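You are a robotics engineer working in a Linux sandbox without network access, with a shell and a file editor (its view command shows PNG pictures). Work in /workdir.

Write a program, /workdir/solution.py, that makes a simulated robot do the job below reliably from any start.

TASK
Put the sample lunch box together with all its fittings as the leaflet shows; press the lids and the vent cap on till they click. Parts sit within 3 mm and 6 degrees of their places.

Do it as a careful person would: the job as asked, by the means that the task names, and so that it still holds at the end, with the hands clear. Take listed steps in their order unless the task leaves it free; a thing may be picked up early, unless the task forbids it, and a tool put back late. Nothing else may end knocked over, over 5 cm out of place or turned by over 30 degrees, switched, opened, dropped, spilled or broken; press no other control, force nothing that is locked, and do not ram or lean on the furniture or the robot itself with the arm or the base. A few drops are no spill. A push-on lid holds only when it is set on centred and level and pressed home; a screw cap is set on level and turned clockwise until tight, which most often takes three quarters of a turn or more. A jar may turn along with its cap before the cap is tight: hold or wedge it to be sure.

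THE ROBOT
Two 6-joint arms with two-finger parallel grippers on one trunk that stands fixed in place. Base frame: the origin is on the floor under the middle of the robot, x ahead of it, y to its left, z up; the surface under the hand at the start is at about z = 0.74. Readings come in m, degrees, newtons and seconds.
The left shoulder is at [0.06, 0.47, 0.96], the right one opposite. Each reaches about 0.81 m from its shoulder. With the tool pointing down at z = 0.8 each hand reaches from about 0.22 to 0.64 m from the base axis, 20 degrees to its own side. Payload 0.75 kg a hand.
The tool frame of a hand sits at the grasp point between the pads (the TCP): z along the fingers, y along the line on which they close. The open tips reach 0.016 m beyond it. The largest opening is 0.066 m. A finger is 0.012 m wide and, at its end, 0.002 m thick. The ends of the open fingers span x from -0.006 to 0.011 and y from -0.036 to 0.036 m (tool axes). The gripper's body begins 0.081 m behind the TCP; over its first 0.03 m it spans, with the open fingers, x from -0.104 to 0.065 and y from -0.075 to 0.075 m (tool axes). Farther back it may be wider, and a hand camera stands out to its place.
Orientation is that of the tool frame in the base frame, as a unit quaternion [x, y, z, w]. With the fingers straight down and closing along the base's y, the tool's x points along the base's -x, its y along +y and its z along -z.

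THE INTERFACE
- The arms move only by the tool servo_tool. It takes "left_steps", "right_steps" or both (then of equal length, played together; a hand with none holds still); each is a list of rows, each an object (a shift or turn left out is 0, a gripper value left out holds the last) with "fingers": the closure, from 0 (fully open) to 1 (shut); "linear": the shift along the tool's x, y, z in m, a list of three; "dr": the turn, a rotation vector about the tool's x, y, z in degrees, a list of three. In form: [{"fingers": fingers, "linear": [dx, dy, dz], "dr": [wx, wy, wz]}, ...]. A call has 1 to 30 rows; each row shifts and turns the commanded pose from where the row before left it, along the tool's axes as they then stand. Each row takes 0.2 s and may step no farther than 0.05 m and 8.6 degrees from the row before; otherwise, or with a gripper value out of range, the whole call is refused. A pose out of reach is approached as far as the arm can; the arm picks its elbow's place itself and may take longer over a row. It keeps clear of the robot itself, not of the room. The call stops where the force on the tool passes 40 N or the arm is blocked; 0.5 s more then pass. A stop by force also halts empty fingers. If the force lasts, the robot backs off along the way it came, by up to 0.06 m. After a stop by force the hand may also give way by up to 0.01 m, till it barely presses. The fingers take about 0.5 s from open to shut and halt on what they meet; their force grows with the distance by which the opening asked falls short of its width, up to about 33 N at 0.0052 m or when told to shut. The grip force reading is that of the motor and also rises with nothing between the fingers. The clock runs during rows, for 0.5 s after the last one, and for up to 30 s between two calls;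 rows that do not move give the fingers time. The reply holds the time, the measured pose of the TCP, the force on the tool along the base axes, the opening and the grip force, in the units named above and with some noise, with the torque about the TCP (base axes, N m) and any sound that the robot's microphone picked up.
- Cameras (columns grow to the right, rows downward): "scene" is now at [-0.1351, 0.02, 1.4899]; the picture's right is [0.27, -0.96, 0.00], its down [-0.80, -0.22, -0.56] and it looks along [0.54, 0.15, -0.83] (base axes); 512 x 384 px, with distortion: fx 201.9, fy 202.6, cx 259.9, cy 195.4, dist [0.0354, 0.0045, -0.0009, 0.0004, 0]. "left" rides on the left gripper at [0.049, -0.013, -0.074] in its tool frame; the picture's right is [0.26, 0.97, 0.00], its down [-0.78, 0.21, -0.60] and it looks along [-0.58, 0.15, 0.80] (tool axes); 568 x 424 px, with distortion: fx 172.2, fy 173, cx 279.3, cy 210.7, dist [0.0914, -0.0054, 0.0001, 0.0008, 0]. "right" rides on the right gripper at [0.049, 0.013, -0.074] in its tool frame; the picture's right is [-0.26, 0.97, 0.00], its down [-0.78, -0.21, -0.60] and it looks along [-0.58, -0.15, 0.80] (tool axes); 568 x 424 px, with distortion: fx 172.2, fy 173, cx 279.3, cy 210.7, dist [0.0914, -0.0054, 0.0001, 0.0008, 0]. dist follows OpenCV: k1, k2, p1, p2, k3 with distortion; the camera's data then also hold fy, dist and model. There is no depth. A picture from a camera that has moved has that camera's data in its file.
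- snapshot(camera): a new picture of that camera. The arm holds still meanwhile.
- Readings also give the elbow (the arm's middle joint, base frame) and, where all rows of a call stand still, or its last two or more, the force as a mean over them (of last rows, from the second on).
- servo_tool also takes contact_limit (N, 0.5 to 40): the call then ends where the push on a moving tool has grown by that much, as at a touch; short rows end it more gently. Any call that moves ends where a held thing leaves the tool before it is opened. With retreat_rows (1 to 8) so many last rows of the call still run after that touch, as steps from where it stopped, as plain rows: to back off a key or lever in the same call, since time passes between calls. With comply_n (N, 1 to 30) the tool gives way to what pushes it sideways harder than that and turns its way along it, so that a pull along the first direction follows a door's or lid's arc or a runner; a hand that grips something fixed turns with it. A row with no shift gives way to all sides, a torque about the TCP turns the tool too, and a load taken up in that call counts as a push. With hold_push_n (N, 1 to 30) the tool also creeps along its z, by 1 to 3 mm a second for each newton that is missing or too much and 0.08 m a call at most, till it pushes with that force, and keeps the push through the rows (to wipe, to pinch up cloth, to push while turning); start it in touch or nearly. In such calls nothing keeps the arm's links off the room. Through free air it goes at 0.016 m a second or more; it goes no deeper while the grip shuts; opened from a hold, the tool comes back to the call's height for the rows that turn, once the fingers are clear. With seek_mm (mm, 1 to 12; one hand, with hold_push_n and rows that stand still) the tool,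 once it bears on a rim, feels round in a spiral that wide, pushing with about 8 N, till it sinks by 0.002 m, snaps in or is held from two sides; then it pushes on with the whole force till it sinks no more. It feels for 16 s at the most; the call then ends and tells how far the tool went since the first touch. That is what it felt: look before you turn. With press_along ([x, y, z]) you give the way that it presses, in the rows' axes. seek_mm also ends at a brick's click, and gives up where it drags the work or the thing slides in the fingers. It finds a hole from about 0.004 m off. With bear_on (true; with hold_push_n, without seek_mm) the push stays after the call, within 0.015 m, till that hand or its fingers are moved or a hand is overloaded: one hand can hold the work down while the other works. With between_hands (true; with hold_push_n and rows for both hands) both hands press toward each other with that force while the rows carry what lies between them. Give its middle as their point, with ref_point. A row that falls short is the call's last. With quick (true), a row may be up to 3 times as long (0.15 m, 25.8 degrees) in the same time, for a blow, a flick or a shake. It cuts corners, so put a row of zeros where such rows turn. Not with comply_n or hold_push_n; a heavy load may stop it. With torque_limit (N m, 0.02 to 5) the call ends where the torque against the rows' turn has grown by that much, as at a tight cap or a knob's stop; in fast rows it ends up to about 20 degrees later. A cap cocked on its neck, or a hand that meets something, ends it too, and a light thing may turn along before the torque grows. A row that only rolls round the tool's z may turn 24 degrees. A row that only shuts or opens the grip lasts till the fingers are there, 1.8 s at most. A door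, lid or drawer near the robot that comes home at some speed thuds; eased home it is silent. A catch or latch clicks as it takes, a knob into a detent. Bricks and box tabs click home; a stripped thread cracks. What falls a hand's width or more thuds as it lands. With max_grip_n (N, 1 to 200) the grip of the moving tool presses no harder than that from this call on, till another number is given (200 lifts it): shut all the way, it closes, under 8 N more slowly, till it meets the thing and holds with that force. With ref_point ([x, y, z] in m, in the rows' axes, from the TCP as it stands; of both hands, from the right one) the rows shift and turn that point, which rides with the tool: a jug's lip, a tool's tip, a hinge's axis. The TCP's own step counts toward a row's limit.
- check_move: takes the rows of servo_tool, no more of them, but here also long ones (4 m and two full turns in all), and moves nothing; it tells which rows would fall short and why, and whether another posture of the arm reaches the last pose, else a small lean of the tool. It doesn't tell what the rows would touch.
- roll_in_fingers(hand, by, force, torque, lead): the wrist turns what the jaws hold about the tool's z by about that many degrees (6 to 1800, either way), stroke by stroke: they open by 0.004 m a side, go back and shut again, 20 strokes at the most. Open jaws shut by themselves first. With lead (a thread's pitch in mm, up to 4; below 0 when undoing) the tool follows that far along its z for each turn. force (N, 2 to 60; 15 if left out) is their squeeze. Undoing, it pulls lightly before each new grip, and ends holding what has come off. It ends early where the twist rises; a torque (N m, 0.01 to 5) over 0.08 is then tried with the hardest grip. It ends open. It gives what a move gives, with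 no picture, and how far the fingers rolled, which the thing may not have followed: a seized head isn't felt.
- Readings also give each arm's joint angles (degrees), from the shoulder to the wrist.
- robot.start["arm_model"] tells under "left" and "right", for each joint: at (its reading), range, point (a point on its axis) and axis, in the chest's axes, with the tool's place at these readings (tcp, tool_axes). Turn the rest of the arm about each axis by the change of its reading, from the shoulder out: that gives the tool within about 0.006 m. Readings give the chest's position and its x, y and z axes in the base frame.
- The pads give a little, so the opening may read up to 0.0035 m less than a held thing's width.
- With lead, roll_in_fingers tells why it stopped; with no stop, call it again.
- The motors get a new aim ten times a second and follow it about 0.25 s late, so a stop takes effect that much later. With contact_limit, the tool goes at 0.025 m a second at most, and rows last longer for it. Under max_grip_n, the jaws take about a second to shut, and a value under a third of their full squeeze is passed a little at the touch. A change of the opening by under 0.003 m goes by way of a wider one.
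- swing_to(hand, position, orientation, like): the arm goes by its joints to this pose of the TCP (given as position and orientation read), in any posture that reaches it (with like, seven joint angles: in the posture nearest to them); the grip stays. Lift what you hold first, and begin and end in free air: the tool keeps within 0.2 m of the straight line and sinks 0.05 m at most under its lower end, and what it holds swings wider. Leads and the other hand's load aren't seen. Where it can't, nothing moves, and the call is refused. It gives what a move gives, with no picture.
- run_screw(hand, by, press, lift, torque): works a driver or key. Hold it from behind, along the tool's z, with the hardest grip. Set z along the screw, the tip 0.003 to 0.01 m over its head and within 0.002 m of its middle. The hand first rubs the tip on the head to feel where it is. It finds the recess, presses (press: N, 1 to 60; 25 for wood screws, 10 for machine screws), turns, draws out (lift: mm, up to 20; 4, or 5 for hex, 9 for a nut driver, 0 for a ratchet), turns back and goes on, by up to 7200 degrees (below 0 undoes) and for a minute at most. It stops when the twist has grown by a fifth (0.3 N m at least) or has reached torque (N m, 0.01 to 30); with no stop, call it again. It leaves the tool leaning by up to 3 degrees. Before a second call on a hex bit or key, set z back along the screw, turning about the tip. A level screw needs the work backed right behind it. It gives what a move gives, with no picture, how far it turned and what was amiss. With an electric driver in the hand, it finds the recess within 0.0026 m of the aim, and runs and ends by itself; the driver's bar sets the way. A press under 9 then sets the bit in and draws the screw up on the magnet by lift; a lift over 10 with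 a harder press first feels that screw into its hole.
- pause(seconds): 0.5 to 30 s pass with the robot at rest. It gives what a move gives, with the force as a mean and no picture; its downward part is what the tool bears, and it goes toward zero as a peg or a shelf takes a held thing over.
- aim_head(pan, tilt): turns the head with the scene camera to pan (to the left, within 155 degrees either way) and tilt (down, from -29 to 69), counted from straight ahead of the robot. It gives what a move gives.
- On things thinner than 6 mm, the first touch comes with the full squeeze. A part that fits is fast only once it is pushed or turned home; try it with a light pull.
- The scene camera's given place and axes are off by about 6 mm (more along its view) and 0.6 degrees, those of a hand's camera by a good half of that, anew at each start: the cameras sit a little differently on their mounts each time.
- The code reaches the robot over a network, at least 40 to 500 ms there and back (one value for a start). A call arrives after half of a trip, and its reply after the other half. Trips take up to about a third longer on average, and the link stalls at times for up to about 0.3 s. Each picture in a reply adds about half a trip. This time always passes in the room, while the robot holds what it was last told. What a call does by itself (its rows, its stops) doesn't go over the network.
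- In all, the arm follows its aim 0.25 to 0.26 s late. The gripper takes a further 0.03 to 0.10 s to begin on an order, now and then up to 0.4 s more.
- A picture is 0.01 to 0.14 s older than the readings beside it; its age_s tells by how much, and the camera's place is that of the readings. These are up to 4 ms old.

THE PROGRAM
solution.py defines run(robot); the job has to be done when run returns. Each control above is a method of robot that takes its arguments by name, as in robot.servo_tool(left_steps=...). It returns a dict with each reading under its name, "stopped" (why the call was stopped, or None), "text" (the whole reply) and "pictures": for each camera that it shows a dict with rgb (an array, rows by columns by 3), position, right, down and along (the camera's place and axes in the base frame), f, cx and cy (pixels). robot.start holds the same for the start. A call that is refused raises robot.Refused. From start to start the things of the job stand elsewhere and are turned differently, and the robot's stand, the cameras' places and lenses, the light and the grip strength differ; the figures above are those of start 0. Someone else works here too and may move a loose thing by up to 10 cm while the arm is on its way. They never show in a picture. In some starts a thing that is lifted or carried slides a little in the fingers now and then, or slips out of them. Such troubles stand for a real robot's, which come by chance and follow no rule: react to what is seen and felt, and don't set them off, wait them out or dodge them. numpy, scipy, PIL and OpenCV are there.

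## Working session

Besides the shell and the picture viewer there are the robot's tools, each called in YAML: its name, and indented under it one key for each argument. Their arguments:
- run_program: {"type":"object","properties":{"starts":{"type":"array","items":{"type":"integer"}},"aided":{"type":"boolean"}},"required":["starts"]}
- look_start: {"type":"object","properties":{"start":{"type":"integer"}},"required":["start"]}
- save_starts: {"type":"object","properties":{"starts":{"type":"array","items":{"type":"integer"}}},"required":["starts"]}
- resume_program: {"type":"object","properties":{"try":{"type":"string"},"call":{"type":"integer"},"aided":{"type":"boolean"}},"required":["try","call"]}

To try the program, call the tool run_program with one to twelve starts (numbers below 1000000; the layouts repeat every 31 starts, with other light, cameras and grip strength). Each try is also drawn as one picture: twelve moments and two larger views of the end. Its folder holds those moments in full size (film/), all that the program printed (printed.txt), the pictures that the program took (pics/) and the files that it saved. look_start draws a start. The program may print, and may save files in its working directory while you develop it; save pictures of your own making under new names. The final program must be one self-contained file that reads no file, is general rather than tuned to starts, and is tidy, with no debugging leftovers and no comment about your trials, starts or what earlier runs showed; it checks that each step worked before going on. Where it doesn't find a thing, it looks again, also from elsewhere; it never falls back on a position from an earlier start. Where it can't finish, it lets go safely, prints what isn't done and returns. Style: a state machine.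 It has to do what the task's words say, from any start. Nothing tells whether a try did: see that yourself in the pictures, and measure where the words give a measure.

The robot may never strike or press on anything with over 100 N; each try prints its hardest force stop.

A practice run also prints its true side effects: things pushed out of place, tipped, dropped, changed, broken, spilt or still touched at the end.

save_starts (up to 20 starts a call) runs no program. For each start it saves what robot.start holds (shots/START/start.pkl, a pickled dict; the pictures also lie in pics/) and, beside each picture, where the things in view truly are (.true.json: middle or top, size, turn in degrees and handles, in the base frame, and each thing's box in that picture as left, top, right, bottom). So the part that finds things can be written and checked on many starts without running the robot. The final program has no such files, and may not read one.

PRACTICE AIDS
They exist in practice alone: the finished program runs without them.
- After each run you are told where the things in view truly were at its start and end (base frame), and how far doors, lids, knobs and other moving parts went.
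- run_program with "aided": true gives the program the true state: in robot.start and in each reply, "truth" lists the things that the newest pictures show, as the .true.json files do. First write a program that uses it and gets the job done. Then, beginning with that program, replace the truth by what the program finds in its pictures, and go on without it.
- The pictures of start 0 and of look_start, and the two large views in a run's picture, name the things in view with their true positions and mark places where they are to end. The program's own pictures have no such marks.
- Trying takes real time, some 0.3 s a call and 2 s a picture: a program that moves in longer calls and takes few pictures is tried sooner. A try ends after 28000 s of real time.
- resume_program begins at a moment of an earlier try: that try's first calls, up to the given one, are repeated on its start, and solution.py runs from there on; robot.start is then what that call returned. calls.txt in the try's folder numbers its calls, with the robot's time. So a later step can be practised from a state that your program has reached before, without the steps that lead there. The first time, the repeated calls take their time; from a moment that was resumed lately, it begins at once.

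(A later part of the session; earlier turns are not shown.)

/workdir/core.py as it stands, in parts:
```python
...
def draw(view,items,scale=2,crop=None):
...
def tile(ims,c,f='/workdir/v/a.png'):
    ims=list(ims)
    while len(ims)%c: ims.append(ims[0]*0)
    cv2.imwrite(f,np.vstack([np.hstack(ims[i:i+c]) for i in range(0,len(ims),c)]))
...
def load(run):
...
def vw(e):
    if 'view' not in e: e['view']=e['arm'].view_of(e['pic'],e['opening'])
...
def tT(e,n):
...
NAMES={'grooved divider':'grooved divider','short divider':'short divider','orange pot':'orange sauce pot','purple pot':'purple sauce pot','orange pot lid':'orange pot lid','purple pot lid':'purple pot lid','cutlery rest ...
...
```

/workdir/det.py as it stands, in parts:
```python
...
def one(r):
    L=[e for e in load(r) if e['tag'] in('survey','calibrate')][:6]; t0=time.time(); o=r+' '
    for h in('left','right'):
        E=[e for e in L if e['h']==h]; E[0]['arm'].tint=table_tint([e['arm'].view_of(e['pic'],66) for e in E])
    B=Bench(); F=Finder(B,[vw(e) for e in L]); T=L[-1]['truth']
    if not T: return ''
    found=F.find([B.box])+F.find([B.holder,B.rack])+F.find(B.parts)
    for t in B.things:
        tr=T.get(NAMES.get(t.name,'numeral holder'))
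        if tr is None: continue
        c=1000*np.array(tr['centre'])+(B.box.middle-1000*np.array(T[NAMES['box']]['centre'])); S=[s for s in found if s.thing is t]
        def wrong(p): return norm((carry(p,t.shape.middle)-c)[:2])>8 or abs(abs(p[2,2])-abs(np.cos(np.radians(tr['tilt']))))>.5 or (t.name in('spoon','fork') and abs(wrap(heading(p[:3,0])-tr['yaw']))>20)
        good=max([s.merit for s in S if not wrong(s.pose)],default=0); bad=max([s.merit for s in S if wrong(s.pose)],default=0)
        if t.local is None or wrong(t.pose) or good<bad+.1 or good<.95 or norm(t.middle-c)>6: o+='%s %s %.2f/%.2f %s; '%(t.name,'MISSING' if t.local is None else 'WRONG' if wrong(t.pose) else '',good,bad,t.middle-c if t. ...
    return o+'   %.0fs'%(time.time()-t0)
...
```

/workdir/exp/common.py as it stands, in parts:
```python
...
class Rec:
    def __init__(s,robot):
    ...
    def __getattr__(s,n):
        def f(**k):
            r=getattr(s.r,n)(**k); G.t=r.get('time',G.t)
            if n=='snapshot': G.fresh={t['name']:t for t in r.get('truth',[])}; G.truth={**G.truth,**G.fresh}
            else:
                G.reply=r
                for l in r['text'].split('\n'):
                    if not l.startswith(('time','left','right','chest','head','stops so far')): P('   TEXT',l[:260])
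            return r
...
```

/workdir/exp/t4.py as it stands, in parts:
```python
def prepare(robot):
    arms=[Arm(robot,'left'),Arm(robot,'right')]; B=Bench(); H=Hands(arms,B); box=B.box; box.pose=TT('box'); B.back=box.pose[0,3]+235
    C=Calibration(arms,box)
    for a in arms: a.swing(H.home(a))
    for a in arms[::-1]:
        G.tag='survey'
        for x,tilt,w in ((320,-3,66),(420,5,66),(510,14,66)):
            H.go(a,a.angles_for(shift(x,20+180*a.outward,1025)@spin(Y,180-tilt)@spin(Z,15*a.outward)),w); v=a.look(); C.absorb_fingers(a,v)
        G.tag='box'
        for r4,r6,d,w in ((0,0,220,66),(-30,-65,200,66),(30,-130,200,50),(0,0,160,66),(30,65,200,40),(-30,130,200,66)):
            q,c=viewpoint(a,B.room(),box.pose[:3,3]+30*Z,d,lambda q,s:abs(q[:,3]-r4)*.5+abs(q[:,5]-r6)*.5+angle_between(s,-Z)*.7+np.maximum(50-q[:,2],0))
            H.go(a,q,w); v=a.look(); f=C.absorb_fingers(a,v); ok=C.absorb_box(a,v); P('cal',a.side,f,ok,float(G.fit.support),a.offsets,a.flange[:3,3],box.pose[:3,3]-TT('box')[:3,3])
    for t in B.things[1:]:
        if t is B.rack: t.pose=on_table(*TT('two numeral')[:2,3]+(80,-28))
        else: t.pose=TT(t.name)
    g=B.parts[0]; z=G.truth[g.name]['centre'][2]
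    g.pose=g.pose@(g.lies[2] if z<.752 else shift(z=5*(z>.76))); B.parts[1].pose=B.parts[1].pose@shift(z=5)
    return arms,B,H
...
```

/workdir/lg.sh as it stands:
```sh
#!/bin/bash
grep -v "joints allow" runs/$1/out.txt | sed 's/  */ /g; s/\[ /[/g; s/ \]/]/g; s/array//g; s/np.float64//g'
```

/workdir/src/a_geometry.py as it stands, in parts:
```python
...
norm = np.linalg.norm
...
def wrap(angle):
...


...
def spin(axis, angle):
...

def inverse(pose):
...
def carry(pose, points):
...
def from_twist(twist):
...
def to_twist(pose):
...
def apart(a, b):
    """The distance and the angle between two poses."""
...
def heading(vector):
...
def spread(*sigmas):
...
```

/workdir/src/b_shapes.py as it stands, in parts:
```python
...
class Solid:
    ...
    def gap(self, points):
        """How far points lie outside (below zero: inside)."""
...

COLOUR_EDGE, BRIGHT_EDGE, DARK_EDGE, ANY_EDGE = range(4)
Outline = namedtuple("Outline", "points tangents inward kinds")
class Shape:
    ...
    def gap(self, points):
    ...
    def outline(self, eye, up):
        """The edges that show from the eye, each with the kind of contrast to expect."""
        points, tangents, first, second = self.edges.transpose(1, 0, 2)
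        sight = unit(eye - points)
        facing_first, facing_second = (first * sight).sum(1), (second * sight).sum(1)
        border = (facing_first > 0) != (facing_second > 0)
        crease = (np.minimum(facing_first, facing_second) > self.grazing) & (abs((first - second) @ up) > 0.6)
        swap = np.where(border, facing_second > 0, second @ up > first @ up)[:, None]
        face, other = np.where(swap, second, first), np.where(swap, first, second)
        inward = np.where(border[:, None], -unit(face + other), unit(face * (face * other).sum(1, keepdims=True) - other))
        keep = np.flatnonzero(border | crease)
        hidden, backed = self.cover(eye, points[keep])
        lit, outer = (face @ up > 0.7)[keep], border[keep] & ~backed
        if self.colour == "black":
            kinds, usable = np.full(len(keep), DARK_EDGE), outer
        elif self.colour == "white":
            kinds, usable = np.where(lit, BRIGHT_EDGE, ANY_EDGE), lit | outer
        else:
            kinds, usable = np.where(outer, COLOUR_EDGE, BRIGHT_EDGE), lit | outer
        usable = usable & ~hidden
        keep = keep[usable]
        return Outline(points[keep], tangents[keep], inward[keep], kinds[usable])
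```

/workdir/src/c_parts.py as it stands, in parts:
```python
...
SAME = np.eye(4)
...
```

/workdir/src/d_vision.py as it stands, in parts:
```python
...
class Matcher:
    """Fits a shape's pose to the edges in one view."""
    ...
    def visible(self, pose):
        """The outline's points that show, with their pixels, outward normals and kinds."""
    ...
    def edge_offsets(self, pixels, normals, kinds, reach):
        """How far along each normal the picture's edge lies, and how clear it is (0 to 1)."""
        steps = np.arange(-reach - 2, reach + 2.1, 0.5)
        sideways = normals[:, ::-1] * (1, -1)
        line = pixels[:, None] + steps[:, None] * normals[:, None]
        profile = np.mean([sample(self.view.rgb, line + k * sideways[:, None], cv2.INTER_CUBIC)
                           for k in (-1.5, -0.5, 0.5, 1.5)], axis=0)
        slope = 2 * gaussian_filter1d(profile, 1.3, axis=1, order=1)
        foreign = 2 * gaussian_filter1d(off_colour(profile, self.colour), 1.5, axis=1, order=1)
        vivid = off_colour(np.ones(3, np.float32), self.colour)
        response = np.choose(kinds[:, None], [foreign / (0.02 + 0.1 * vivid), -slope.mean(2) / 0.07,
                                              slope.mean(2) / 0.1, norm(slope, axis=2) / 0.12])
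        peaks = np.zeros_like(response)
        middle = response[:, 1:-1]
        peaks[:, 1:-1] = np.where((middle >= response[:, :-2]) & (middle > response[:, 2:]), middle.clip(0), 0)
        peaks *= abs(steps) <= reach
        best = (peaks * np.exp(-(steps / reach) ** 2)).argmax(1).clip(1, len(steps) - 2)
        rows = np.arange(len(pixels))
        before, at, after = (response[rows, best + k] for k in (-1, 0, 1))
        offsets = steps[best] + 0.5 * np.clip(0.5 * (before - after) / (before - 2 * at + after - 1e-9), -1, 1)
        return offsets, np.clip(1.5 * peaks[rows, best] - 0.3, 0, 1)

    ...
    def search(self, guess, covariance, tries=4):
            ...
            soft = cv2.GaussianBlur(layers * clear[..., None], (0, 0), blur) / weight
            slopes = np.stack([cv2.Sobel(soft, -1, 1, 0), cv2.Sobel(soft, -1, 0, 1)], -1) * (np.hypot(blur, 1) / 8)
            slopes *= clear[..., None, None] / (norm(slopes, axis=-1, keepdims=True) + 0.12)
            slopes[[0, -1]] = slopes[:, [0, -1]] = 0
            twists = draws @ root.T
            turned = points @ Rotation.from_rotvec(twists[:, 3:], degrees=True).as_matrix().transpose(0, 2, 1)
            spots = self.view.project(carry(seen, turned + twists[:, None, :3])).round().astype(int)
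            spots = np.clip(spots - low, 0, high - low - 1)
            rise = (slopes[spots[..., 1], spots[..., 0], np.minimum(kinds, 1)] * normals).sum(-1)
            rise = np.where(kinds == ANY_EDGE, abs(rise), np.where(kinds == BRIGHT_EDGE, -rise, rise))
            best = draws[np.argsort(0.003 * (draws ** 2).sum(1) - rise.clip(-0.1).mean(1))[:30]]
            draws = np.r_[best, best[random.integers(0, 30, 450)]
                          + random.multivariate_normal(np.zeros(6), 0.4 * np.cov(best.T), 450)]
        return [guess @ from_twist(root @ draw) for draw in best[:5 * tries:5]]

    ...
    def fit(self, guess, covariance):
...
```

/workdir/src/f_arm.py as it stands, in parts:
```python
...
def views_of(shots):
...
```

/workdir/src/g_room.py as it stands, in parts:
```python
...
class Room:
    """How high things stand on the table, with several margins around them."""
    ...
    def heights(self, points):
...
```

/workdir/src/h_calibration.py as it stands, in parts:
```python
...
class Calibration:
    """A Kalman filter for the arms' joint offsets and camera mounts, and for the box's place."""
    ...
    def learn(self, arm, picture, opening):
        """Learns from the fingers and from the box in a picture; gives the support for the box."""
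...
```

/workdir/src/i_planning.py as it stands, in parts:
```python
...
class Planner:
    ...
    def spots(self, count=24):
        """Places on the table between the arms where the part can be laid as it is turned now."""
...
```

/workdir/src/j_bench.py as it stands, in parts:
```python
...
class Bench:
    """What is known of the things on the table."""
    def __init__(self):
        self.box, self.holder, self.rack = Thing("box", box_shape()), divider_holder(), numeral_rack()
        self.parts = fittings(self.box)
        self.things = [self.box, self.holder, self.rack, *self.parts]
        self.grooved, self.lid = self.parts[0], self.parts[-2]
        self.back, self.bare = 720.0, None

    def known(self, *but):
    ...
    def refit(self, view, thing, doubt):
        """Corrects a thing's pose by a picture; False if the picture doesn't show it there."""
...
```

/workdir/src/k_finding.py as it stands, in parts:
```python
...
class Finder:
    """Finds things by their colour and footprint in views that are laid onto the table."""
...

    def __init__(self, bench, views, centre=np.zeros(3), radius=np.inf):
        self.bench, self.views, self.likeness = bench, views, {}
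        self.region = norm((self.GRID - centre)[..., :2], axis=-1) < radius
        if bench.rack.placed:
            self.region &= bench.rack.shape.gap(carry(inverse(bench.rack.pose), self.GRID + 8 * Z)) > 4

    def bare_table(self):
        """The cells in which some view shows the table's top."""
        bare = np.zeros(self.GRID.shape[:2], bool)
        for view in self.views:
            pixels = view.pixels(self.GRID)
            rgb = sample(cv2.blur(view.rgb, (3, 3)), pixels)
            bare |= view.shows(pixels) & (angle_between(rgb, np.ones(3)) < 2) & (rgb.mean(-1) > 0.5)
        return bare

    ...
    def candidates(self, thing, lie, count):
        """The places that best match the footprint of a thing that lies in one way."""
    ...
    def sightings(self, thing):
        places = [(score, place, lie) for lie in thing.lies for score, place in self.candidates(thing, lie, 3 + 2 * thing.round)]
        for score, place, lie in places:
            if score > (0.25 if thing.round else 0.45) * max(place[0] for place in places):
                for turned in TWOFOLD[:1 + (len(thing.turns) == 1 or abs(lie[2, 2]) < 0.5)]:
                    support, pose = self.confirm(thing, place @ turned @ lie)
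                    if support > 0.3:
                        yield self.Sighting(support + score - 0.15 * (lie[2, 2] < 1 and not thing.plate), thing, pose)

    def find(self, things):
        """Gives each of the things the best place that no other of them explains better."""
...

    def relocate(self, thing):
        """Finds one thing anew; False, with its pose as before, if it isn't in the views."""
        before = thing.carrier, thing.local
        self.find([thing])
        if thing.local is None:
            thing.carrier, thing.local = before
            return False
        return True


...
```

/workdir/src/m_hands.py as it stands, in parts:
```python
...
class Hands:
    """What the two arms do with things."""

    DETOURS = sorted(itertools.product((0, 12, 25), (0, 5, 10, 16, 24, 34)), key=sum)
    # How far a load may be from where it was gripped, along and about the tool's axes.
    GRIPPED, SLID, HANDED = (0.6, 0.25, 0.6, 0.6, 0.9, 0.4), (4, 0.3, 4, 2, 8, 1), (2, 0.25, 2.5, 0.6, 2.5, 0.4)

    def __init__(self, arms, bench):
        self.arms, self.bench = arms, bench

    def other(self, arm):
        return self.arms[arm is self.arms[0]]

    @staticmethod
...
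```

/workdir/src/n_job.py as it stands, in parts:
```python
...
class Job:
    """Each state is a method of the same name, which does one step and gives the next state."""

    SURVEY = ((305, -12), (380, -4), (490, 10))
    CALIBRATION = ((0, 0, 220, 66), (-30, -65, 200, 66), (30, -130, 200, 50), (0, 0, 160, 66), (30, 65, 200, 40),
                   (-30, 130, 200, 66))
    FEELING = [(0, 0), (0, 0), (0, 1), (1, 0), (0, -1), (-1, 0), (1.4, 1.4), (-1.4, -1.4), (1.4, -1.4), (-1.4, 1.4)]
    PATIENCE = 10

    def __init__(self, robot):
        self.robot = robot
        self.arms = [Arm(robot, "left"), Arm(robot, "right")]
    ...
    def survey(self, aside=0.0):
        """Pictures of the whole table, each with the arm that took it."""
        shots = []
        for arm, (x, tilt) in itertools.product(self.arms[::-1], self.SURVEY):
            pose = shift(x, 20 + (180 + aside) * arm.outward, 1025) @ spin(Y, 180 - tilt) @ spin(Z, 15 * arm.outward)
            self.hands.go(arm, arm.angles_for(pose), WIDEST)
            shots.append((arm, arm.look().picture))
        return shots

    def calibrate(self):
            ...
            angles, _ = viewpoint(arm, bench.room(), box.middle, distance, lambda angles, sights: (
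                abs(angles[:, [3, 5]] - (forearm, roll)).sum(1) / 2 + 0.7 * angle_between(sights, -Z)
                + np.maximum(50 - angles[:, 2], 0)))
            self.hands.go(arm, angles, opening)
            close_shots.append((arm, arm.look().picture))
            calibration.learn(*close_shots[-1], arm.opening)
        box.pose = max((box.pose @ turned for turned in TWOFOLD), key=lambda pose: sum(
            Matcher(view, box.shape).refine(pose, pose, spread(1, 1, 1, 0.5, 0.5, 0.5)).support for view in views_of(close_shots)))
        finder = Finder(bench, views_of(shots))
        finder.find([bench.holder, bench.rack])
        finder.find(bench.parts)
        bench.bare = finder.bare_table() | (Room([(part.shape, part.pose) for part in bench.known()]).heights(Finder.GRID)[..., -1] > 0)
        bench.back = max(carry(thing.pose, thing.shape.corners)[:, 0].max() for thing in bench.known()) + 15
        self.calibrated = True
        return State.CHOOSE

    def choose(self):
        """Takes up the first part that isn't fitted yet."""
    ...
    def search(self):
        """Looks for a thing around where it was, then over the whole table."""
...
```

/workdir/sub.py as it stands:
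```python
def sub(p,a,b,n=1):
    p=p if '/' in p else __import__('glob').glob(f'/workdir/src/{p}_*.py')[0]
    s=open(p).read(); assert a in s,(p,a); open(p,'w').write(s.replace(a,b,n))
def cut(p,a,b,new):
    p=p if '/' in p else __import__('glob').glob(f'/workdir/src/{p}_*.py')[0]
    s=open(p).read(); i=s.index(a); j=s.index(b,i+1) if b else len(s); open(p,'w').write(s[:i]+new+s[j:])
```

View /workdir/v/a.png

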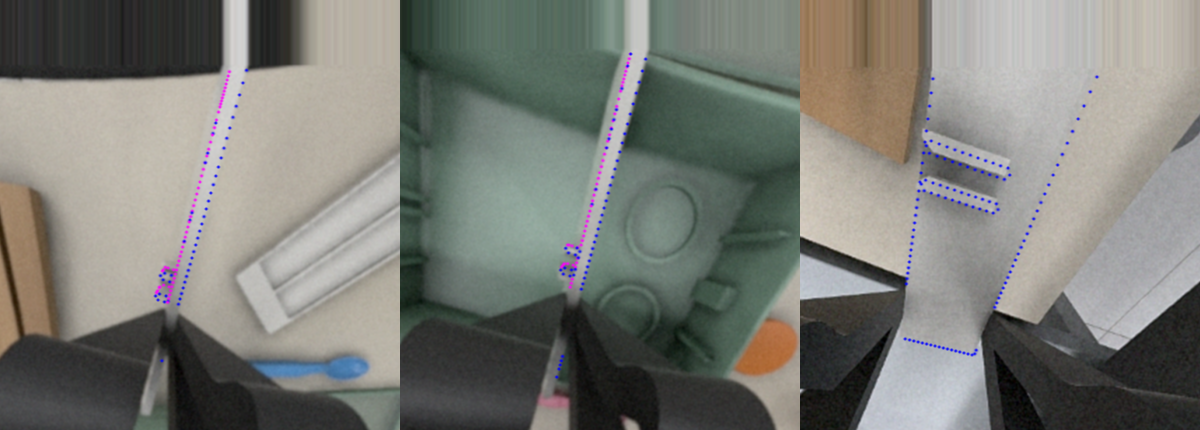

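```bash
cd /workdir && python3 - <<'E'
from sub import *
sub('b','DARK_EDGE, ANY_EDGE = range(4)','DARK_EDGE, PALE_EDGE = range(4)')
cut('b','        elif self.colour == "white":','        usable = usable &','''        else:
            kinds = np.where(outer, PALE_EDGE if self.colour == "white" else COLOUR_EDGE, BRIGHT_EDGE)
            usable = lit | outer
''')
cut('d','        response = np.choose','        peaks = np.zeros','''        darkening = -slope.mean(2)
        warming = gaussian_filter1d(slope[..., 0] - 0.89 * slope[..., 2], 1.5, axis=1)
        pale = np.max([darkening / 0.07, norm(slope, axis=2) / 0.17, np.tanh(warming / 0.022)], axis=0)
        response = np.choose(kinds[:, None], [foreign / (0.02 + 0.1 * vivid), darkening / 0.07, -darkening / 0.1, pale])
''')
cut('d','            rise = (slopes[','            best = draws','''            hue, light = (slopes[spots[..., 1], spots[..., 0]] * normals[:, None]).sum(-1).transpose(2, 0, 1)
            rise = np.choose(kinds, [hue, -light, light, np.max([0.8 * hue, -light, 0.5 * light], axis=0)])
''')
sub('m','''    GRIPPED, SLID, HANDED = (0.6, 0.25, 0.6, 0.6, 0.9, 0.4), (4, 0.3, 4, 2, 8, 1),''','''    GRIPPED, SLID, HANDED = (0.6, 0.25, 0.6, 0.5, 0.9, 0.4), (4, 0.25, 4, 0.5, 8, 0.4),''')
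cut('k','    def __init__(self, bench, views, centre','    def bare_table','''    def __init__(self, bench, views, centre=np.zeros(3), radius=np.inf):
        self.bench, self.views, self.likeness = bench, views, {}
        self.region = (norm((self.GRID - centre)[..., :2], axis=-1) < radius) & (self.GRID[..., 0] > bench.front)
        if bench.rack.placed:
            self.region &= bench.rack.shape.gap(carry(inverse(bench.rack.pose), self.GRID + 8 * Z)) > 4

''')
sub('j','self.back, self.bare = 720.0, None','self.front, self.back, self.bare = 180.0, 720.0, None')
sub('k',"self.candidates(thing, lie, 3 + 2 * thing.round)","self.candidates(thing, lie, 4)")
cut('n','        finder = Finder(bench, views_of(shots))','        self.calibrated = True','''        Finder(bench, views_of(shots), box.middle, 420).take_stock()
''')
sub('k','''    def relocate(''','''    def take_stock(self):
        """Finds the parts and their neighbours, and how far the free table reaches."""
        bench, bare = self.bench, self.bare_table()
        widths = (bare & self.region).sum(1)
        bench.front = self.GRID[np.argmax(widths > 0.4 * widths.max()), 0, 0] - 5
        self.region &= self.GRID[..., 0] > bench.front
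        self.find([bench.holder, bench.rack])
        self.find(bench.parts)
        bench.bare = bare | (Room([(thing.shape, thing.pose) for thing in bench.known()]).heights(self.GRID)[..., -1] > 0)
        bench.back = max(carry(thing.pose, thing.shape.corners)[:, 0].max() for thing in bench.known()) + 15

    def relocate(''')
sub('n',"((305, -12), (380, -4), (490, 10))","((305, 180, -12, 15), (370, 120, -4, -20), (490, 190, 8, 30))")
sub('n','''(x, tilt) in''','''(x, y, tilt, roll) in''')
sub('n','''(180 + aside) * arm.outward, 1025) @ spin(Y, 180 - tilt) @ spin(Z, 15 * arm.outward)''','''(y + aside) * arm.outward, 1025) @ spin(Y, 180 - tilt) @ spin(Z, roll * arm.outward)''')
sub('./det.py',"found=F.find([B.box])+F.find([B.holder,B.rack])+F.find(B.parts)","F.find([B.box]); F=Finder(B,F.views,B.box.middle,420); found=[]; old=F.find; F.find=lambda t:found.extend(old(t)); F.take_stock(); o+='front %d back %d '%(B.front,B.back)")
sub('./det.py',"for t in B.things:","for t in B.things[1:]:")
E
cat > refit.py <<'E'
# refit.py pattern name-substring...: redo the logged fits with the present code
from core import *
import collections
R=collections.defaultdict(list)
for f in sorted(glob.glob(f'runs/{sys.argv[1]}*/log.pkl')):
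    r=f.split('/')[1]; S={t.name:t.shape for t in Bench().things}
    for i,e in enumerate(load(r)):
        for k in e['fits']:
            if any(n in k['name'] for n in sys.argv[2:]):
                F=Matcher(vw(e),S[k['name']],[(S[n],p) for n,p in k['poses'].items() if n!=k['name']]).fit(k['guess'],k['cov'])
                R[k['name'],e['tag']].append((k['support'],F.support,apart(F.pose,k['pose'])[0]))
for k,v in R.items(): v=np.array(v); print(k,len(v),'old %.2f min %.2f new %.2f min %.2f moved %.1f'%(v[:,0].mean(),v[:,0].min(),v[:,1].mean(),v[:,1].min(),v[:,2].max()))
E
python3 refit.py 01[38] grooved rest; ./mk.sh exp/common.py exp/log.py
cat > sm.sh <<'E'
#!/bin/bash
# summary of runs
for d in /workdir/runs/$1_*; do echo "== $(basename $d)"; /workdir/lg.sh $(basename $d) | grep "RECOV\|RESULT\|MISS\| off [^b]\|Error\|File\|route [RD][ER]\|TEXT\|cpu" | grep -v "heard: snap" | python3 -c "
import sys,re
NOM={'grooved divider':(5.5,0,21.5),'short divider':(-42.6,0,21.5),'orange pot':(51,-29,18),'purple pot':(51,29,18),'orange pot lid':(51,-29,30),'purple pot lid':(51,29,30),'cutlery rest':(0,0,44),'spoon':(0.8,-13.6,49.5),'fork':(0.8,13.6,49.5),'box lid':(0,0,72.6),'vent cap':(0,0,89)}
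ok=[];n=0
for l in sys.stdin:
    m=re.search(r'RESULT (.*) (True|False) tries (\d+) \[(.*?)\] (\S+) (\S+)',l)
    if m:
        d=sum((float(a)-b)**2 for a,b in zip(m[4].split(),NOM[m[1]]))**.5
        ok.append('%.1f'%d+('x'+m[3])*(m[3]!='1'))
        if d<2.3 and m[2]=='True' and float(m[6])<3: continue
    n+=1
    if n<${2:-9}: print(l.rstrip()[:170])
print('  ',' '.join(ok))
"; done
E
chmod +x sm.sh
```

```text
('cutlery rest', 'cutlery rest') 20 old 0.80 min 0.23 new 0.81 min 0.26 moved 2.9
('grooved divider', 'approach') 4 old 0.82 min 0.73 new 0.83 min 0.76 moved 1.1
('grooved divider', 'pick') 12 old 0.56 min 0.11 new 0.70 min 0.56 moved 5.1
('grooved divider', 'hand_over') 15 old 0.74 min 0.36 new 0.80 min 0.58 moved 2.8
('grooved divider', 'bring') 8 old 0.78 min 0.73 new 0.78 min 0.72 moved 0.4
('grooved divider', 'lower') 26 old 0.82 min 0.68 new 0.84 min 0.68 moved 2.2
('grooved divider', 'check') 3 old 0.84 min 0.79 new 0.84 min 0.80 moved 0.1
('grooved divider', 'lay_down') 2 old 0.75 min 0.73 new 0.86 min 0.83 moved 0.2
```

run_program:
  starts: [0,1,23,10]
  aided: true

```text
start 0: the program ran to its end; ended at 592 s after 262 calls; force stops 0; side effects: none; picture: runs/019_start0/film.png
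truly, at the start (base frame, m): sample lunch box middle [0.48, 0.01, 0.771], turned -90.0 degrees; grooved divider middle [0.363, 0.112, 0.745], turned -169.0 degrees; short divider middle [0.37, 0.205, 0.762], turned -72.0 degrees; orange sauce pot middle [0.347, -0.156, 0.754], turned 173.0 degrees; purple sauce pot middle [0.566, -0.194, 0.754], turned 156.0 degrees; cutlery rest middle [0.593, 0.224, 0.744], turned 9.0 degrees; thick spoon middle [0.303, -0.044, 0.746], turned -94.0 degrees; thick fork middle [0.366, 0.025, 0.746], turned -93.0 degrees; orange pot lid middle [0.411, -0.24, 0.746], turned 75.0 degrees; purple pot lid middle [0.42, -0.149, 0.746], turned 71.0 degrees; lunch box lid middle [0.62, 0.01, 0.757], turned -90.0 degrees; vent cap middle [0.509, -0.168, 0.748], turned -142.0 degrees; divider holder middle [0.391, 0.212, 0.748], turned -72.0 degrees; two numeral middle [0.385, -0.317, 0.78], turned -90.0 degrees; seven numeral middle [0.385, -0.373, 0.78], turned -90.0 degrees; yuan sign middle [0.465, -0.317, 0.78], turned -90.0 degrees
truly, at the end (base frame, m): sample lunch box middle [0.513, -0.077, 0.78], turned -89.0 degrees; grooved divider middle [0.389, -0.084, 0.744], turned 176.0 degrees; short divider middle [0.37, 0.205, 0.762], turned -72.0 degrees; orange sauce pot middle [0.347, -0.156, 0.754], turned 173.0 degrees; purple sauce pot middle [0.566, -0.194, 0.754], turned 156.0 degrees; cutlery rest middle [0.593, 0.224, 0.744], turned 9.0 degrees; thick spoon middle [0.303, -0.044, 0.746], turned -94.0 degrees; thick fork middle [0.367, 0.022, 0.746], turned -96.0 degrees; orange pot lid middle [0.411, -0.24, 0.746], turned 75.0 degrees; purple pot lid middle [0.42, -0.149, 0.746], turned 71.0 degrees; lunch box lid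 middle [0.643, 0.004, 0.757], turned -88.0 degrees; vent cap middle [0.509, -0.166, 0.748], turned -142.0 degrees; seven numeral middle [0.385, -0.373, 0.78], turned -90.0 degrees; numeral rail middle [0.35, -0.56, 0.758], turned -90.0 degrees; nine numeral middle [0.465, -0.373, 0.78], turned -90.0 degrees; two numeral middle [0.385, -0.317, 0.78], turned -90.0 degrees
Not fitted: grooved divider, short divider, orange pot, purple pot, orange pot lid, purple pot lid, cutlery rest, spoon, fork, box lid, vent cap, as the left hand doesn't see the grooved divider.

start 1: the program ran to its end; ended at 528 s after 217 calls; force stops 0; side effects: none; picture: runs/019_start1/film.png
truly, at the start (base frame, m): sample lunch box middle [0.48, 0.11, 0.771], turned -90.0 degrees; grooved divider middle [0.444, 0.304, 0.744], turned 44.0 degrees; short divider middle [0.308, 0.286, 0.762], turned -90.0 degrees; orange sauce pot middle [0.371, -0.021, 0.754], turned 108.0 degrees; purple sauce pot middle [0.319, -0.165, 0.754], turned 63.0 degrees; cutlery rest middle [0.612, 0.315, 0.744], turned 127.0 degrees; thick spoon middle [0.335, 0.124, 0.746], turned 90.0 degrees; thick fork middle [0.572, -0.125, 0.746], turned 25.0 degrees; orange pot lid middle [0.407, -0.09, 0.746], turned -29.0 degrees; purple pot lid middle [0.538, -0.032, 0.746], turned 105.0 degrees; lunch box lid middle [0.62, 0.11, 0.757], turned -90.0 degrees; vent cap middle [0.462, -0.026, 0.748], turned -77.0 degrees; two numeral middle [0.385, -0.217, 0.78], turned -90.0 degrees; yuan sign middle [0.465, -0.217, 0.78], turned -90.0 degrees; seven numeral middle [0.385, -0.273, 0.78], turned -90.0 degrees; nine numeral middle [0.465, -0.273, 0.78], turned -90.0 degrees
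truly, at the end (base frame, m): sample lunch box middle [0.48, 0.11, 0.771], turned -90.0 degrees; grooved divider middle [0.298, 0.054, 0.746], turned -157.0 degrees; short divider middle [0.308, 0.286, 0.762], turned -90.0 degrees; orange sauce pot middle [0.371, -0.021, 0.754], turned 108.0 degrees; purple sauce pot middle [0.319, -0.165, 0.754], turned 63.0 degrees; cutlery rest middle [0.612, 0.315, 0.744], turned 127.0 degrees; thick spoon middle [0.345, 0.119, 0.746], turned 83.0 degrees; thick fork middle [0.572, -0.125, 0.746], turned 25.0 degrees; orange pot lid middle [0.407, -0.09, 0.746], turned -29.0 degrees; purple pot lid middle [0.538, -0.032, 0.746], turned 105.0 degrees; lunch box lid middle [0.62, 0.11, 0.757], turned -90.0 degrees; numeral rail middle [0.35, -0.46, 0.758], turned -90.0 degrees; price stand base middle [0.475, -0.46, 0.751], turned -90.0 degrees; seven numeral middle [0.385, -0.273, 0.78], turned -90.0 degrees; divider holder middle [0.33, 0.286, 0.748], turned -90.0 degrees; yellow pane middle [0.532, 0.655, 0.811], turned -90.0 degrees
Not fitted: grooved divider, short divider, orange pot, purple pot, orange pot lid, purple pot lid, cutlery rest, spoon, fork, box lid, vent cap, as the grooved divider lies differently.

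start 23: the program ran to its end; ended at 1028 s after 486 calls; force stops 0; side effects: none; picture: runs/019_start23/film.png
truly, at the start (base frame, m): sample lunch box middle [0.417, 0.014, 0.771], turned -88.0 degrees; grooved divider middle [0.388, 0.222, 0.762], turned 114.0 degrees; short divider middle [0.35, 0.205, 0.762], turned -66.0 degrees; orange sauce pot middle [0.311, -0.142, 0.754], turned 19.0 degrees; purple sauce pot middle [0.555, -0.23, 0.754], turned 73.0 degrees; cutlery rest middle [0.507, 0.218, 0.744], turned 87.0 degrees; thick spoon middle [0.267, -0.005, 0.746], turned 127.0 degrees; thick fork middle [0.481, -0.195, 0.746], turned -82.0 degrees; orange pot lid middle [0.378, -0.175, 0.746], turned -147.0 degrees; purple pot lid middle [0.59, -0.149, 0.746], turned 157.0 degrees; lunch box lid middle [0.573, -0.004, 0.757], turned -94.0 degrees; vent cap middle [0.236, -0.168, 0.748], turned -5.0 degrees; divider holder middle [0.371, 0.214, 0.748], turned -66.0 degrees; two numeral middle [0.335, -0.317, 0.78], turned -90.0 degrees; yuan sign middle [0.415, -0.317, 0.78], turned -90.0 degrees; seven numeral middle [0.335, -0.373, 0.78], turned -90.0 degrees
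truly, at the end (base frame, m): sample lunch box middle [0.417, 0.008, 0.771], turned -88.0 degrees; purple sauce pot middle [0.448, -0.042, 0.758], turned 85.0 degrees; cutlery rest middle [0.417, 0.009, 0.783], turned 92.0 degrees; thick spoon middle [0.404, 0.008, 0.789], turned -88.0 degrees; thick fork middle [0.432, 0.011, 0.789], turned -88.0 degrees; purple pot lid middle [0.448, -0.042, 0.77], turned 110.0 degrees; lunch box lid middle [0.417, 0.008, 0.813], turned -87.0 degrees; vent cap middle [0.417, 0.008, 0.83], turned -94.0 degrees; seven numeral middle [0.335, -0.373, 0.78], turned -90.0 degrees; yellow pane middle [0.482, 0.555, 0.811], turned -90.0 degrees; nine numeral middle [0.415, -0.373, 0.78], turned -90.0 degrees; numeral rail middle [0.3, -0.56, 0.758], turned -90.0 degrees; two numeral middle [0.335, -0.317, 0.78], turned -90.0 degrees; yellow pane middle [0.523, 0.555, 0.811], turned -90.0 degrees; lantern roof middle [0.355, 0.61, 0.775], turned -90.0 degrees; yuan sign middle [0.415, -0.317, 0.78], turned -90.0 degrees
The lunch box is put together.

start 10: the program ran to its end; ended at 251 s after 109 calls; force stops 0; side effects: lunch long is still touched; picture: runs/019_start10/film.png
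truly, at the start (base frame, m): sample lunch box middle [0.43, 0.01, 0.771], turned -90.0 degrees; grooved divider middle [0.36, 0.273, 0.744], turned 147.0 degrees; short divider middle [0.265, 0.202, 0.762], turned -90.0 degrees; orange sauce pot middle [0.327, -0.227, 0.754], turned 76.0 degrees; purple sauce pot middle [0.567, -0.146, 0.754], turned 19.0 degrees; cutlery rest middle [0.539, 0.248, 0.744], turned -78.0 degrees; thick spoon middle [0.249, -0.016, 0.746], turned -89.0 degrees; thick fork middle [0.315, -0.006, 0.746], turned -88.0 degrees; orange pot lid middle [0.32, -0.149, 0.746], turned 73.0 degrees; purple pot lid middle [0.574, -0.258, 0.746], turned -53.0 degrees; lunch box lid middle [0.57, 0.01, 0.757], turned -90.0 degrees; vent cap middle [0.437, -0.146, 0.748], turned -14.0 degrees; nine numeral middle [0.415, -0.373, 0.78], turned -90.0 degrees; yuan sign middle [0.415, -0.317, 0.78], turned -90.0 degrees; seven numeral middle [0.335, -0.373, 0.78], turned -90.0 degrees; two numeral middle [0.335, -0.317, 0.78], turned -90.0 degrees
truly, at the end (base frame, m): sample lunch box middle [0.42, 0.063, 0.771], turned -91.0 degrees; grooved divider middle [0.285, 0.474, 1.015], turned -180.0 degrees; short divider middle [0.265, 0.201, 0.762], turned -90.0 degrees; orange sauce pot middle [0.327, -0.227, 0.754], turned 76.0 degrees; purple sauce pot middle [0.567, -0.146, 0.754], turned 19.0 degrees; cutlery rest middle [0.539, 0.248, 0.744], turned -78.0 degrees; thick spoon middle [0.249, -0.016, 0.746], turned -89.0 degrees; thick fork middle [0.315, -0.006, 0.746], turned -88.0 degrees; orange pot lid middle [0.32, -0.149, 0.746], turned 73.0 degrees; purple pot lid middle [0.574, -0.258, 0.746], turned -53.0 degrees; lunch box lid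 middle [0.57, 0.01, 0.757], turned -90.0 degrees; vent cap middle [0.437, -0.146, 0.748], turned -14.0 degrees; seven numeral middle [0.335, -0.373, 0.78], turned -90.0 degrees; yellow pane middle [0.482, 0.555, 0.811], turned -90.0 degrees; nine numeral middle [0.415, -0.373, 0.78], turned -90.0 degrees; numeral rail middle [0.3, -0.56, 0.758], turned -90.0 degrees
Not fitted: grooved divider, short divider, orange pot, purple pot, orange pot lid, purple pot lid, cutlery rest, spoon, fork, box lid, vent cap, as there is no room to lay the grooved divider down.
```

```bash
cd /workdir && ./sm.sh 019 12
```

```text
== 019_start0
107 off divider holder [20.5 20. 1.1] -176.02
107 !! MISSING numeral rack
107 off grooved divider [27.8 18.7 0.4] 2.61
107 !! MISSING short divider
107 off orange pot [-23.9 4.6 0.6] -172.99
107 !! MISSING purple pot
107 off orange pot lid [-23.4 20.8 -0.1] -75.04
107 off purple pot lid [-29.5 5.2 -0.] -70.99
107 off cutlery rest [21. 35.4 1.] 4.01
107 off spoon [-38.1 -0.5 0.7] 5.31
107 !! MISSING fork
   
== 019_start1
110 off orange pot [-16.7 -60.6 0.7] -108.06
110 off purple pot [-35.2 -1.7 0.7] -62.92
110 !! MISSING purple pot lid
110 !! MISSING spoon
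110 !! MISSING fork
110 !! MISSING vent cap
162 route RELAY left 92.69 open 45 at [-40. 0. 17.5] tilt 2.25 [301.2 75.2]
184 TEXT stopped in row 8 (left hand): the held thing left the tool; the commanded pose is now the measured one
184 RECOVER !! the left arm was halted
202 route RELAY left 92.69 open 45 at [-28. 0. 17.5] tilt 2.08 [301.2 75.2]
214 RECOVER !! the grooved divider is not where it was
   
== 019_start10
214 RECOVER !! the right arm was halted
215 RECOVER !! there is no room to lay the grooved divider down
218 RECOVER !! there is no room to lay the grooved divider down
220 RECOVER !! there is no room to lay the grooved divider down
223 RECOVER !! there is no room to lay the grooved divider down
225 RECOVER !! there is no room to lay the grooved divider down
225 RECOVER !! there is no room to lay the grooved divider down
225 RECOVER !! there is no room to lay the grooved divider down
225 RECOVER !! there is no room to lay the grooved divider down
225 RECOVER !! there is no room to lay the grooved divider down
225 RECOVER !! there is no room to lay the grooved divider down
   
== 019_start23
130 off grooved divider [130.1 -35.7 -17.1] 152.18
185 RECOVER !! the grooved divider is not where it was
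466 RECOVER !! the right arm was halted
741 RESULT fork True tries 1 [-1.2 15.1 49.] 0.00 0 [43. 56.]
772 TEXT stopped in row 8 (right hand): the held thing left the tool; the commanded pose is now the measured one
772 RECOVER !! the right arm was halted
798 RECOVER !! the box lid is not where it was
867 TEXT stopped in row 7 (right hand): the held thing left the tool; the commanded pose is now the measured one
867 RECOVER !! the right arm was halted
892 RECOVER !! the box lid is not where it was
1028 cpu 99.54
   0.7 1.6 0.2 0.7x2 1.5x2 0.6x2 1.4 1.7 2.5 0.4 1.0
```

```bash
cd /workdir && for s in 0 1 10 23; do ./lg.sh 019_start$s | grep " cal \|off box"; done; ./lg.sh 019_start10 | grep -B7 -m1 RECOV | cut -c1-250;  ./lg.sh 019_start23 | grep -B3 "^466 RECOV" | cut -c1-150; cat > cal.py <<'E'
from core import *
for f in sorted(sum((glob.glob(f'runs/{a}*/log.pkl') for a in sys.argv[1:]),[])):
    r=f.split('/')[1]; L=load(r)[:6]; shots=[(e['arm'],e['pic']) for e in L]; arms=[L[3]['arm'],L[0]['arm']]; B=Bench(); box=B.box; T=tT(L[-1],NAMES['box'])
    for a in arms: a.offsets=np.zeros(6); a.mount=a.given_mount; a.flange=SAME
    for s,p in list(Finder(B,views_of(shots)).candidates(box,SAME,3)):
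        c=Calibration(arms,box,p,[]); S=[c.learn(*x,66) for x in shots]
        print(r,'%.2f'%s,(p-T)[:2,3],'%.0f'%(wrap(2*(heading(p[:3,0])-heading(T[:3,0])))/2),(100*np.array(S)).astype(int),(box.pose-T)[:2,3],arms[0].offsets,arms[1].offsets)
E
python3 cal.py 019
```

```text
107 cal left [5.4 0.3 -0.8 -3.3 0.4 3.7] [1.2 -0.3 -0.2]
107 cal right [1.6 -0.3 0.6 0.8 1. -0.1] [0.2 -0. 0.]
107 off box [33.8 28.6 0.6] 4.00
110 cal left [0.5 -0. 0.3 0.3 -0.9 3.] [1.1 -0.1 0.3]
110 cal right [0.8 0.7 0.7 0.9 0.5 -3.9] [0. -0. 0.1]
110 off box [3.8 5.1 0.6] 0.72
108 cal left [0.8 0.1 -0.4 -3.4 -0.4 0.7] [0.3 0.2 -0.2]
108 cal right [-0.6 -0.6 0.1 1.1 0.8 -2.8] [0.1 -0.1 -0.1]
108 off box [10.3 -56.5 0.6] 0.38
130 cal left [-0.8 0.3 -0.4 2. -0.2 -1.4] [0.6 -0.5 0.2]
130 cal right [-0.8 0.2 -0.6 1.7 1.1 -2.7] [0.1 0.3 0.3]
130 off box [0.5 -0.1 0.6] -0.17
173 HAND_OVER
180 fit#23 grooved divider loose 0.94 74 d [-0.4 -0.2 -0.5 0.1 -0.4 -0.1] err [1.3 -3.7 -0.] tilt 94
180 fit#23 grooved divider tight 0.95 74 d [-0.4 -0.1 -0.4 0.1 -0.5 -0.1] err [1.3 -3.6 0.1] tilt 94
186 fit#24 grooved divider 0.66 168 d [1. -1.5 1.6 0.5 0.2 -0.3] err [2.4 -5.2 1.7] tilt 94
196 fit#25 grooved divider loose 0.92 73 d [0.6 -0.5 -0.2 0. -0. -0.2] err [1.9 -4.7 -0.4] tilt 47
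196 fit#25 grooved divider tight 0.91 73 d [0.3 -0.3 -0.2 -0.2 -0.3 0.] err [1.6 -4.5 -0.4] tilt 47
206 fit#26 grooved divider 0.83 111 d [-2.8 5.8 4.4 6.4 -2.2 0.8] err [-2.3 1.2 4.] tilt 47
214 RECOVER !! the right arm was halted
459 fit#52 orange pot lid loose 0.51 66 d [-3. -0.1 -1.1 0.3 -4.5 0.] err [-1.3 0.9 -1.4] tilt 1
459 fit#52 orange pot lid tight 0.35 66 d [-0.7 -0.1 0.5 -0. 0.2 -0.] err [1.1 0.9 0.2] tilt 1
459 fit#52 box 0.64 273 d [0.1 0.7 0.1 0. 0. 0.1] err [1. 0.8 0.7] tilt 0
466 RECOVER !! the right arm was halted
019_start0 0.37 [16. 20.] 2 [57  0  0  0 57 54] [34.9 29.1] [ 4.9 -0.1 -0.1 -2.7 -0.1  3.3] [ 1.6 -0.2  0.5  0.8  1.  -0.1]
019_start0 0.29 [ 28. -50.] 74 [0 0 0 0 0 0] [ 28. -50.] [ 0. -0. -0.  0. -0. -0.] [-0. -0. -0. -0. -0. -0.]
019_start0 0.24 [50. 82.] 78 [0 0 0 0 0 0] [50. 82.] [ 0. -0. -0.  0. -0. -0.] [-0. -0. -0. -0. -0. -0.]
019_start1 0.44 [-8.  4.] 2 [58  0  0 57 58 58] [5.5 6. ] [ 0.5  0.1  0.1  0.4 -0.9  2.9] [ 0.8  0.6  0.7  0.9  0.5 -3.9]
019_start1 0.30 [22. 68.] -90 [ 0  0  0  0 55  0] [ 6.9 44.2] [ 0.8  1.4  1.1 -2.   0.6 -0. ] [0. 0. 0. 0. 0. 0.]
019_start1 0.23 [ 26. -58.] -86 [ 0  0 55  0  0  0] [ 33.4 -48.1] [-0. -0. -0. -0. -0. -0.] [ 0.2  0.  -0.  -4.3 -0.4 -1.6]
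019_start10 0.43 [ 4. 16.] 2 [51 54  0  0 66  0] [-5.2  3.9] [ 1.3 -0.4 -0.1 -3.9  0.8  0.6] [ 0.  -0.4  0.   1.5  0.5 -2.8]
019_start10 0.40 [ 34. -48.] -90 [ 0 56  0  0  0  0] [33.9  0.9] [-0. -0. -0. -0. -0.  0.] [-1.   0.5  0.6  1.   1.2  0.2]
019_start10 0.31 [38. 78.] 78 [0 0 0 0 0 0] [38. 78.] [-0. -0. -0. -0. -0.  0.] [0. 0. 0. 0. 0. 0.]
019_start23 0.46 [-9. -4.] 0 [58 51 50  0 61 55] [0.1 4. ] [-0.1  0.1 -0.4  1.7  0.4 -0.8] [-0.7  0.3 -0.7  1.9  0.9 -2.7]
019_start23 0.27 [21. 60.] -88 [0 0 0 0 0 0] [21. 60.] [0. 0. 0. 0. 0. 0.] [-0.  0.  0.  0. -0.  0.]
019_start23 0.25 [183. -26.] -8 [0 0 0 0 0 0] [183. -26.] [0. 0. 0. 0. 0. 0.] [-0.  0.  0.  0. -0.  0.]
```

```bash
cd /workdir && python3 - <<'E'
from sub import *
sub('exp/common.py',"if not l.startswith(('time','left','right','chest','head','stops so far')):","if 'short by' in l or not l.startswith(('time','left','right','chest','head','stops so far')):")
E
grep -i "short\|reach" runs/019_start10/calls.txt runs/019_start23/calls.txt | cut -c1-300 | head -4; sed -n 95,97p runs/019_start10/calls.txt | cut -c1-200; cat > t3.py <<'E'
from core import *
ims=[]
for r,i in (('019_start0',0),('019_start1',0),('019_start23',0),('019_start23',15)):
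    e=load(r)[i]; v=vw(e); B=Bench(); T=tT(e,NAMES['box']); m=Matcher(v,B.box.shape); rng=np.random.default_rng(0); C=spread(15,15,4,2,2,3)
    F=max((m.fit(T@from_twist(rng.multivariate_normal(np.zeros(6),C)),C) for k in range(10)),key=lambda f:f.support)
    im=draw(v,[],2); pts,px,n,k=m.visible(F.pose); o,c=m.edge_offsets(px,n,k,1.5); ag=np.minimum(2*c,1)*np.exp(-.5*(o/.7)**2)
    for u,a in zip(px*2+.5,ag): cv2.circle(im,tuple(u.round().astype(int)),1,(255,0,0) if a>.5 else (0,0,255),-1)
    print(r,'%.2f'%F.support,to_twist(inverse(T)@F.pose),[(int((k==j).sum()),round(float(ag[k==j].mean()),2)) for j in (0,1)])
    ims.append(cv2.getRectSubPix(im,(300,380),tuple(map(float,(px.min(0)+px.max(0)).round()))))
tile(ims,4)
E
python3 t3.py
```

```text
95 205.9 s snapshot
96 212.7 s servo_tool
97 213.8 s servo_tool
019_start0 0.58 [-28.4 -41.4  -3.6  -0.4   1.4   4.7] [(44, 0.53), (128, 0.59)]
019_start1 0.52 [-7.3 -1.   3.9 -3.4  0.8  1.8] [(36, 0.73), (93, 0.46)]
019_start23 0.56 [-3.1  2.5 -4.1  0.4  0.6  0.4] [(54, 0.29), (164, 0.65)]
019_start23 0.81 [ 0.2  1.1 -0.   0.3  0.1 -0.2] [(166, 0.84), (209, 0.79)]
```

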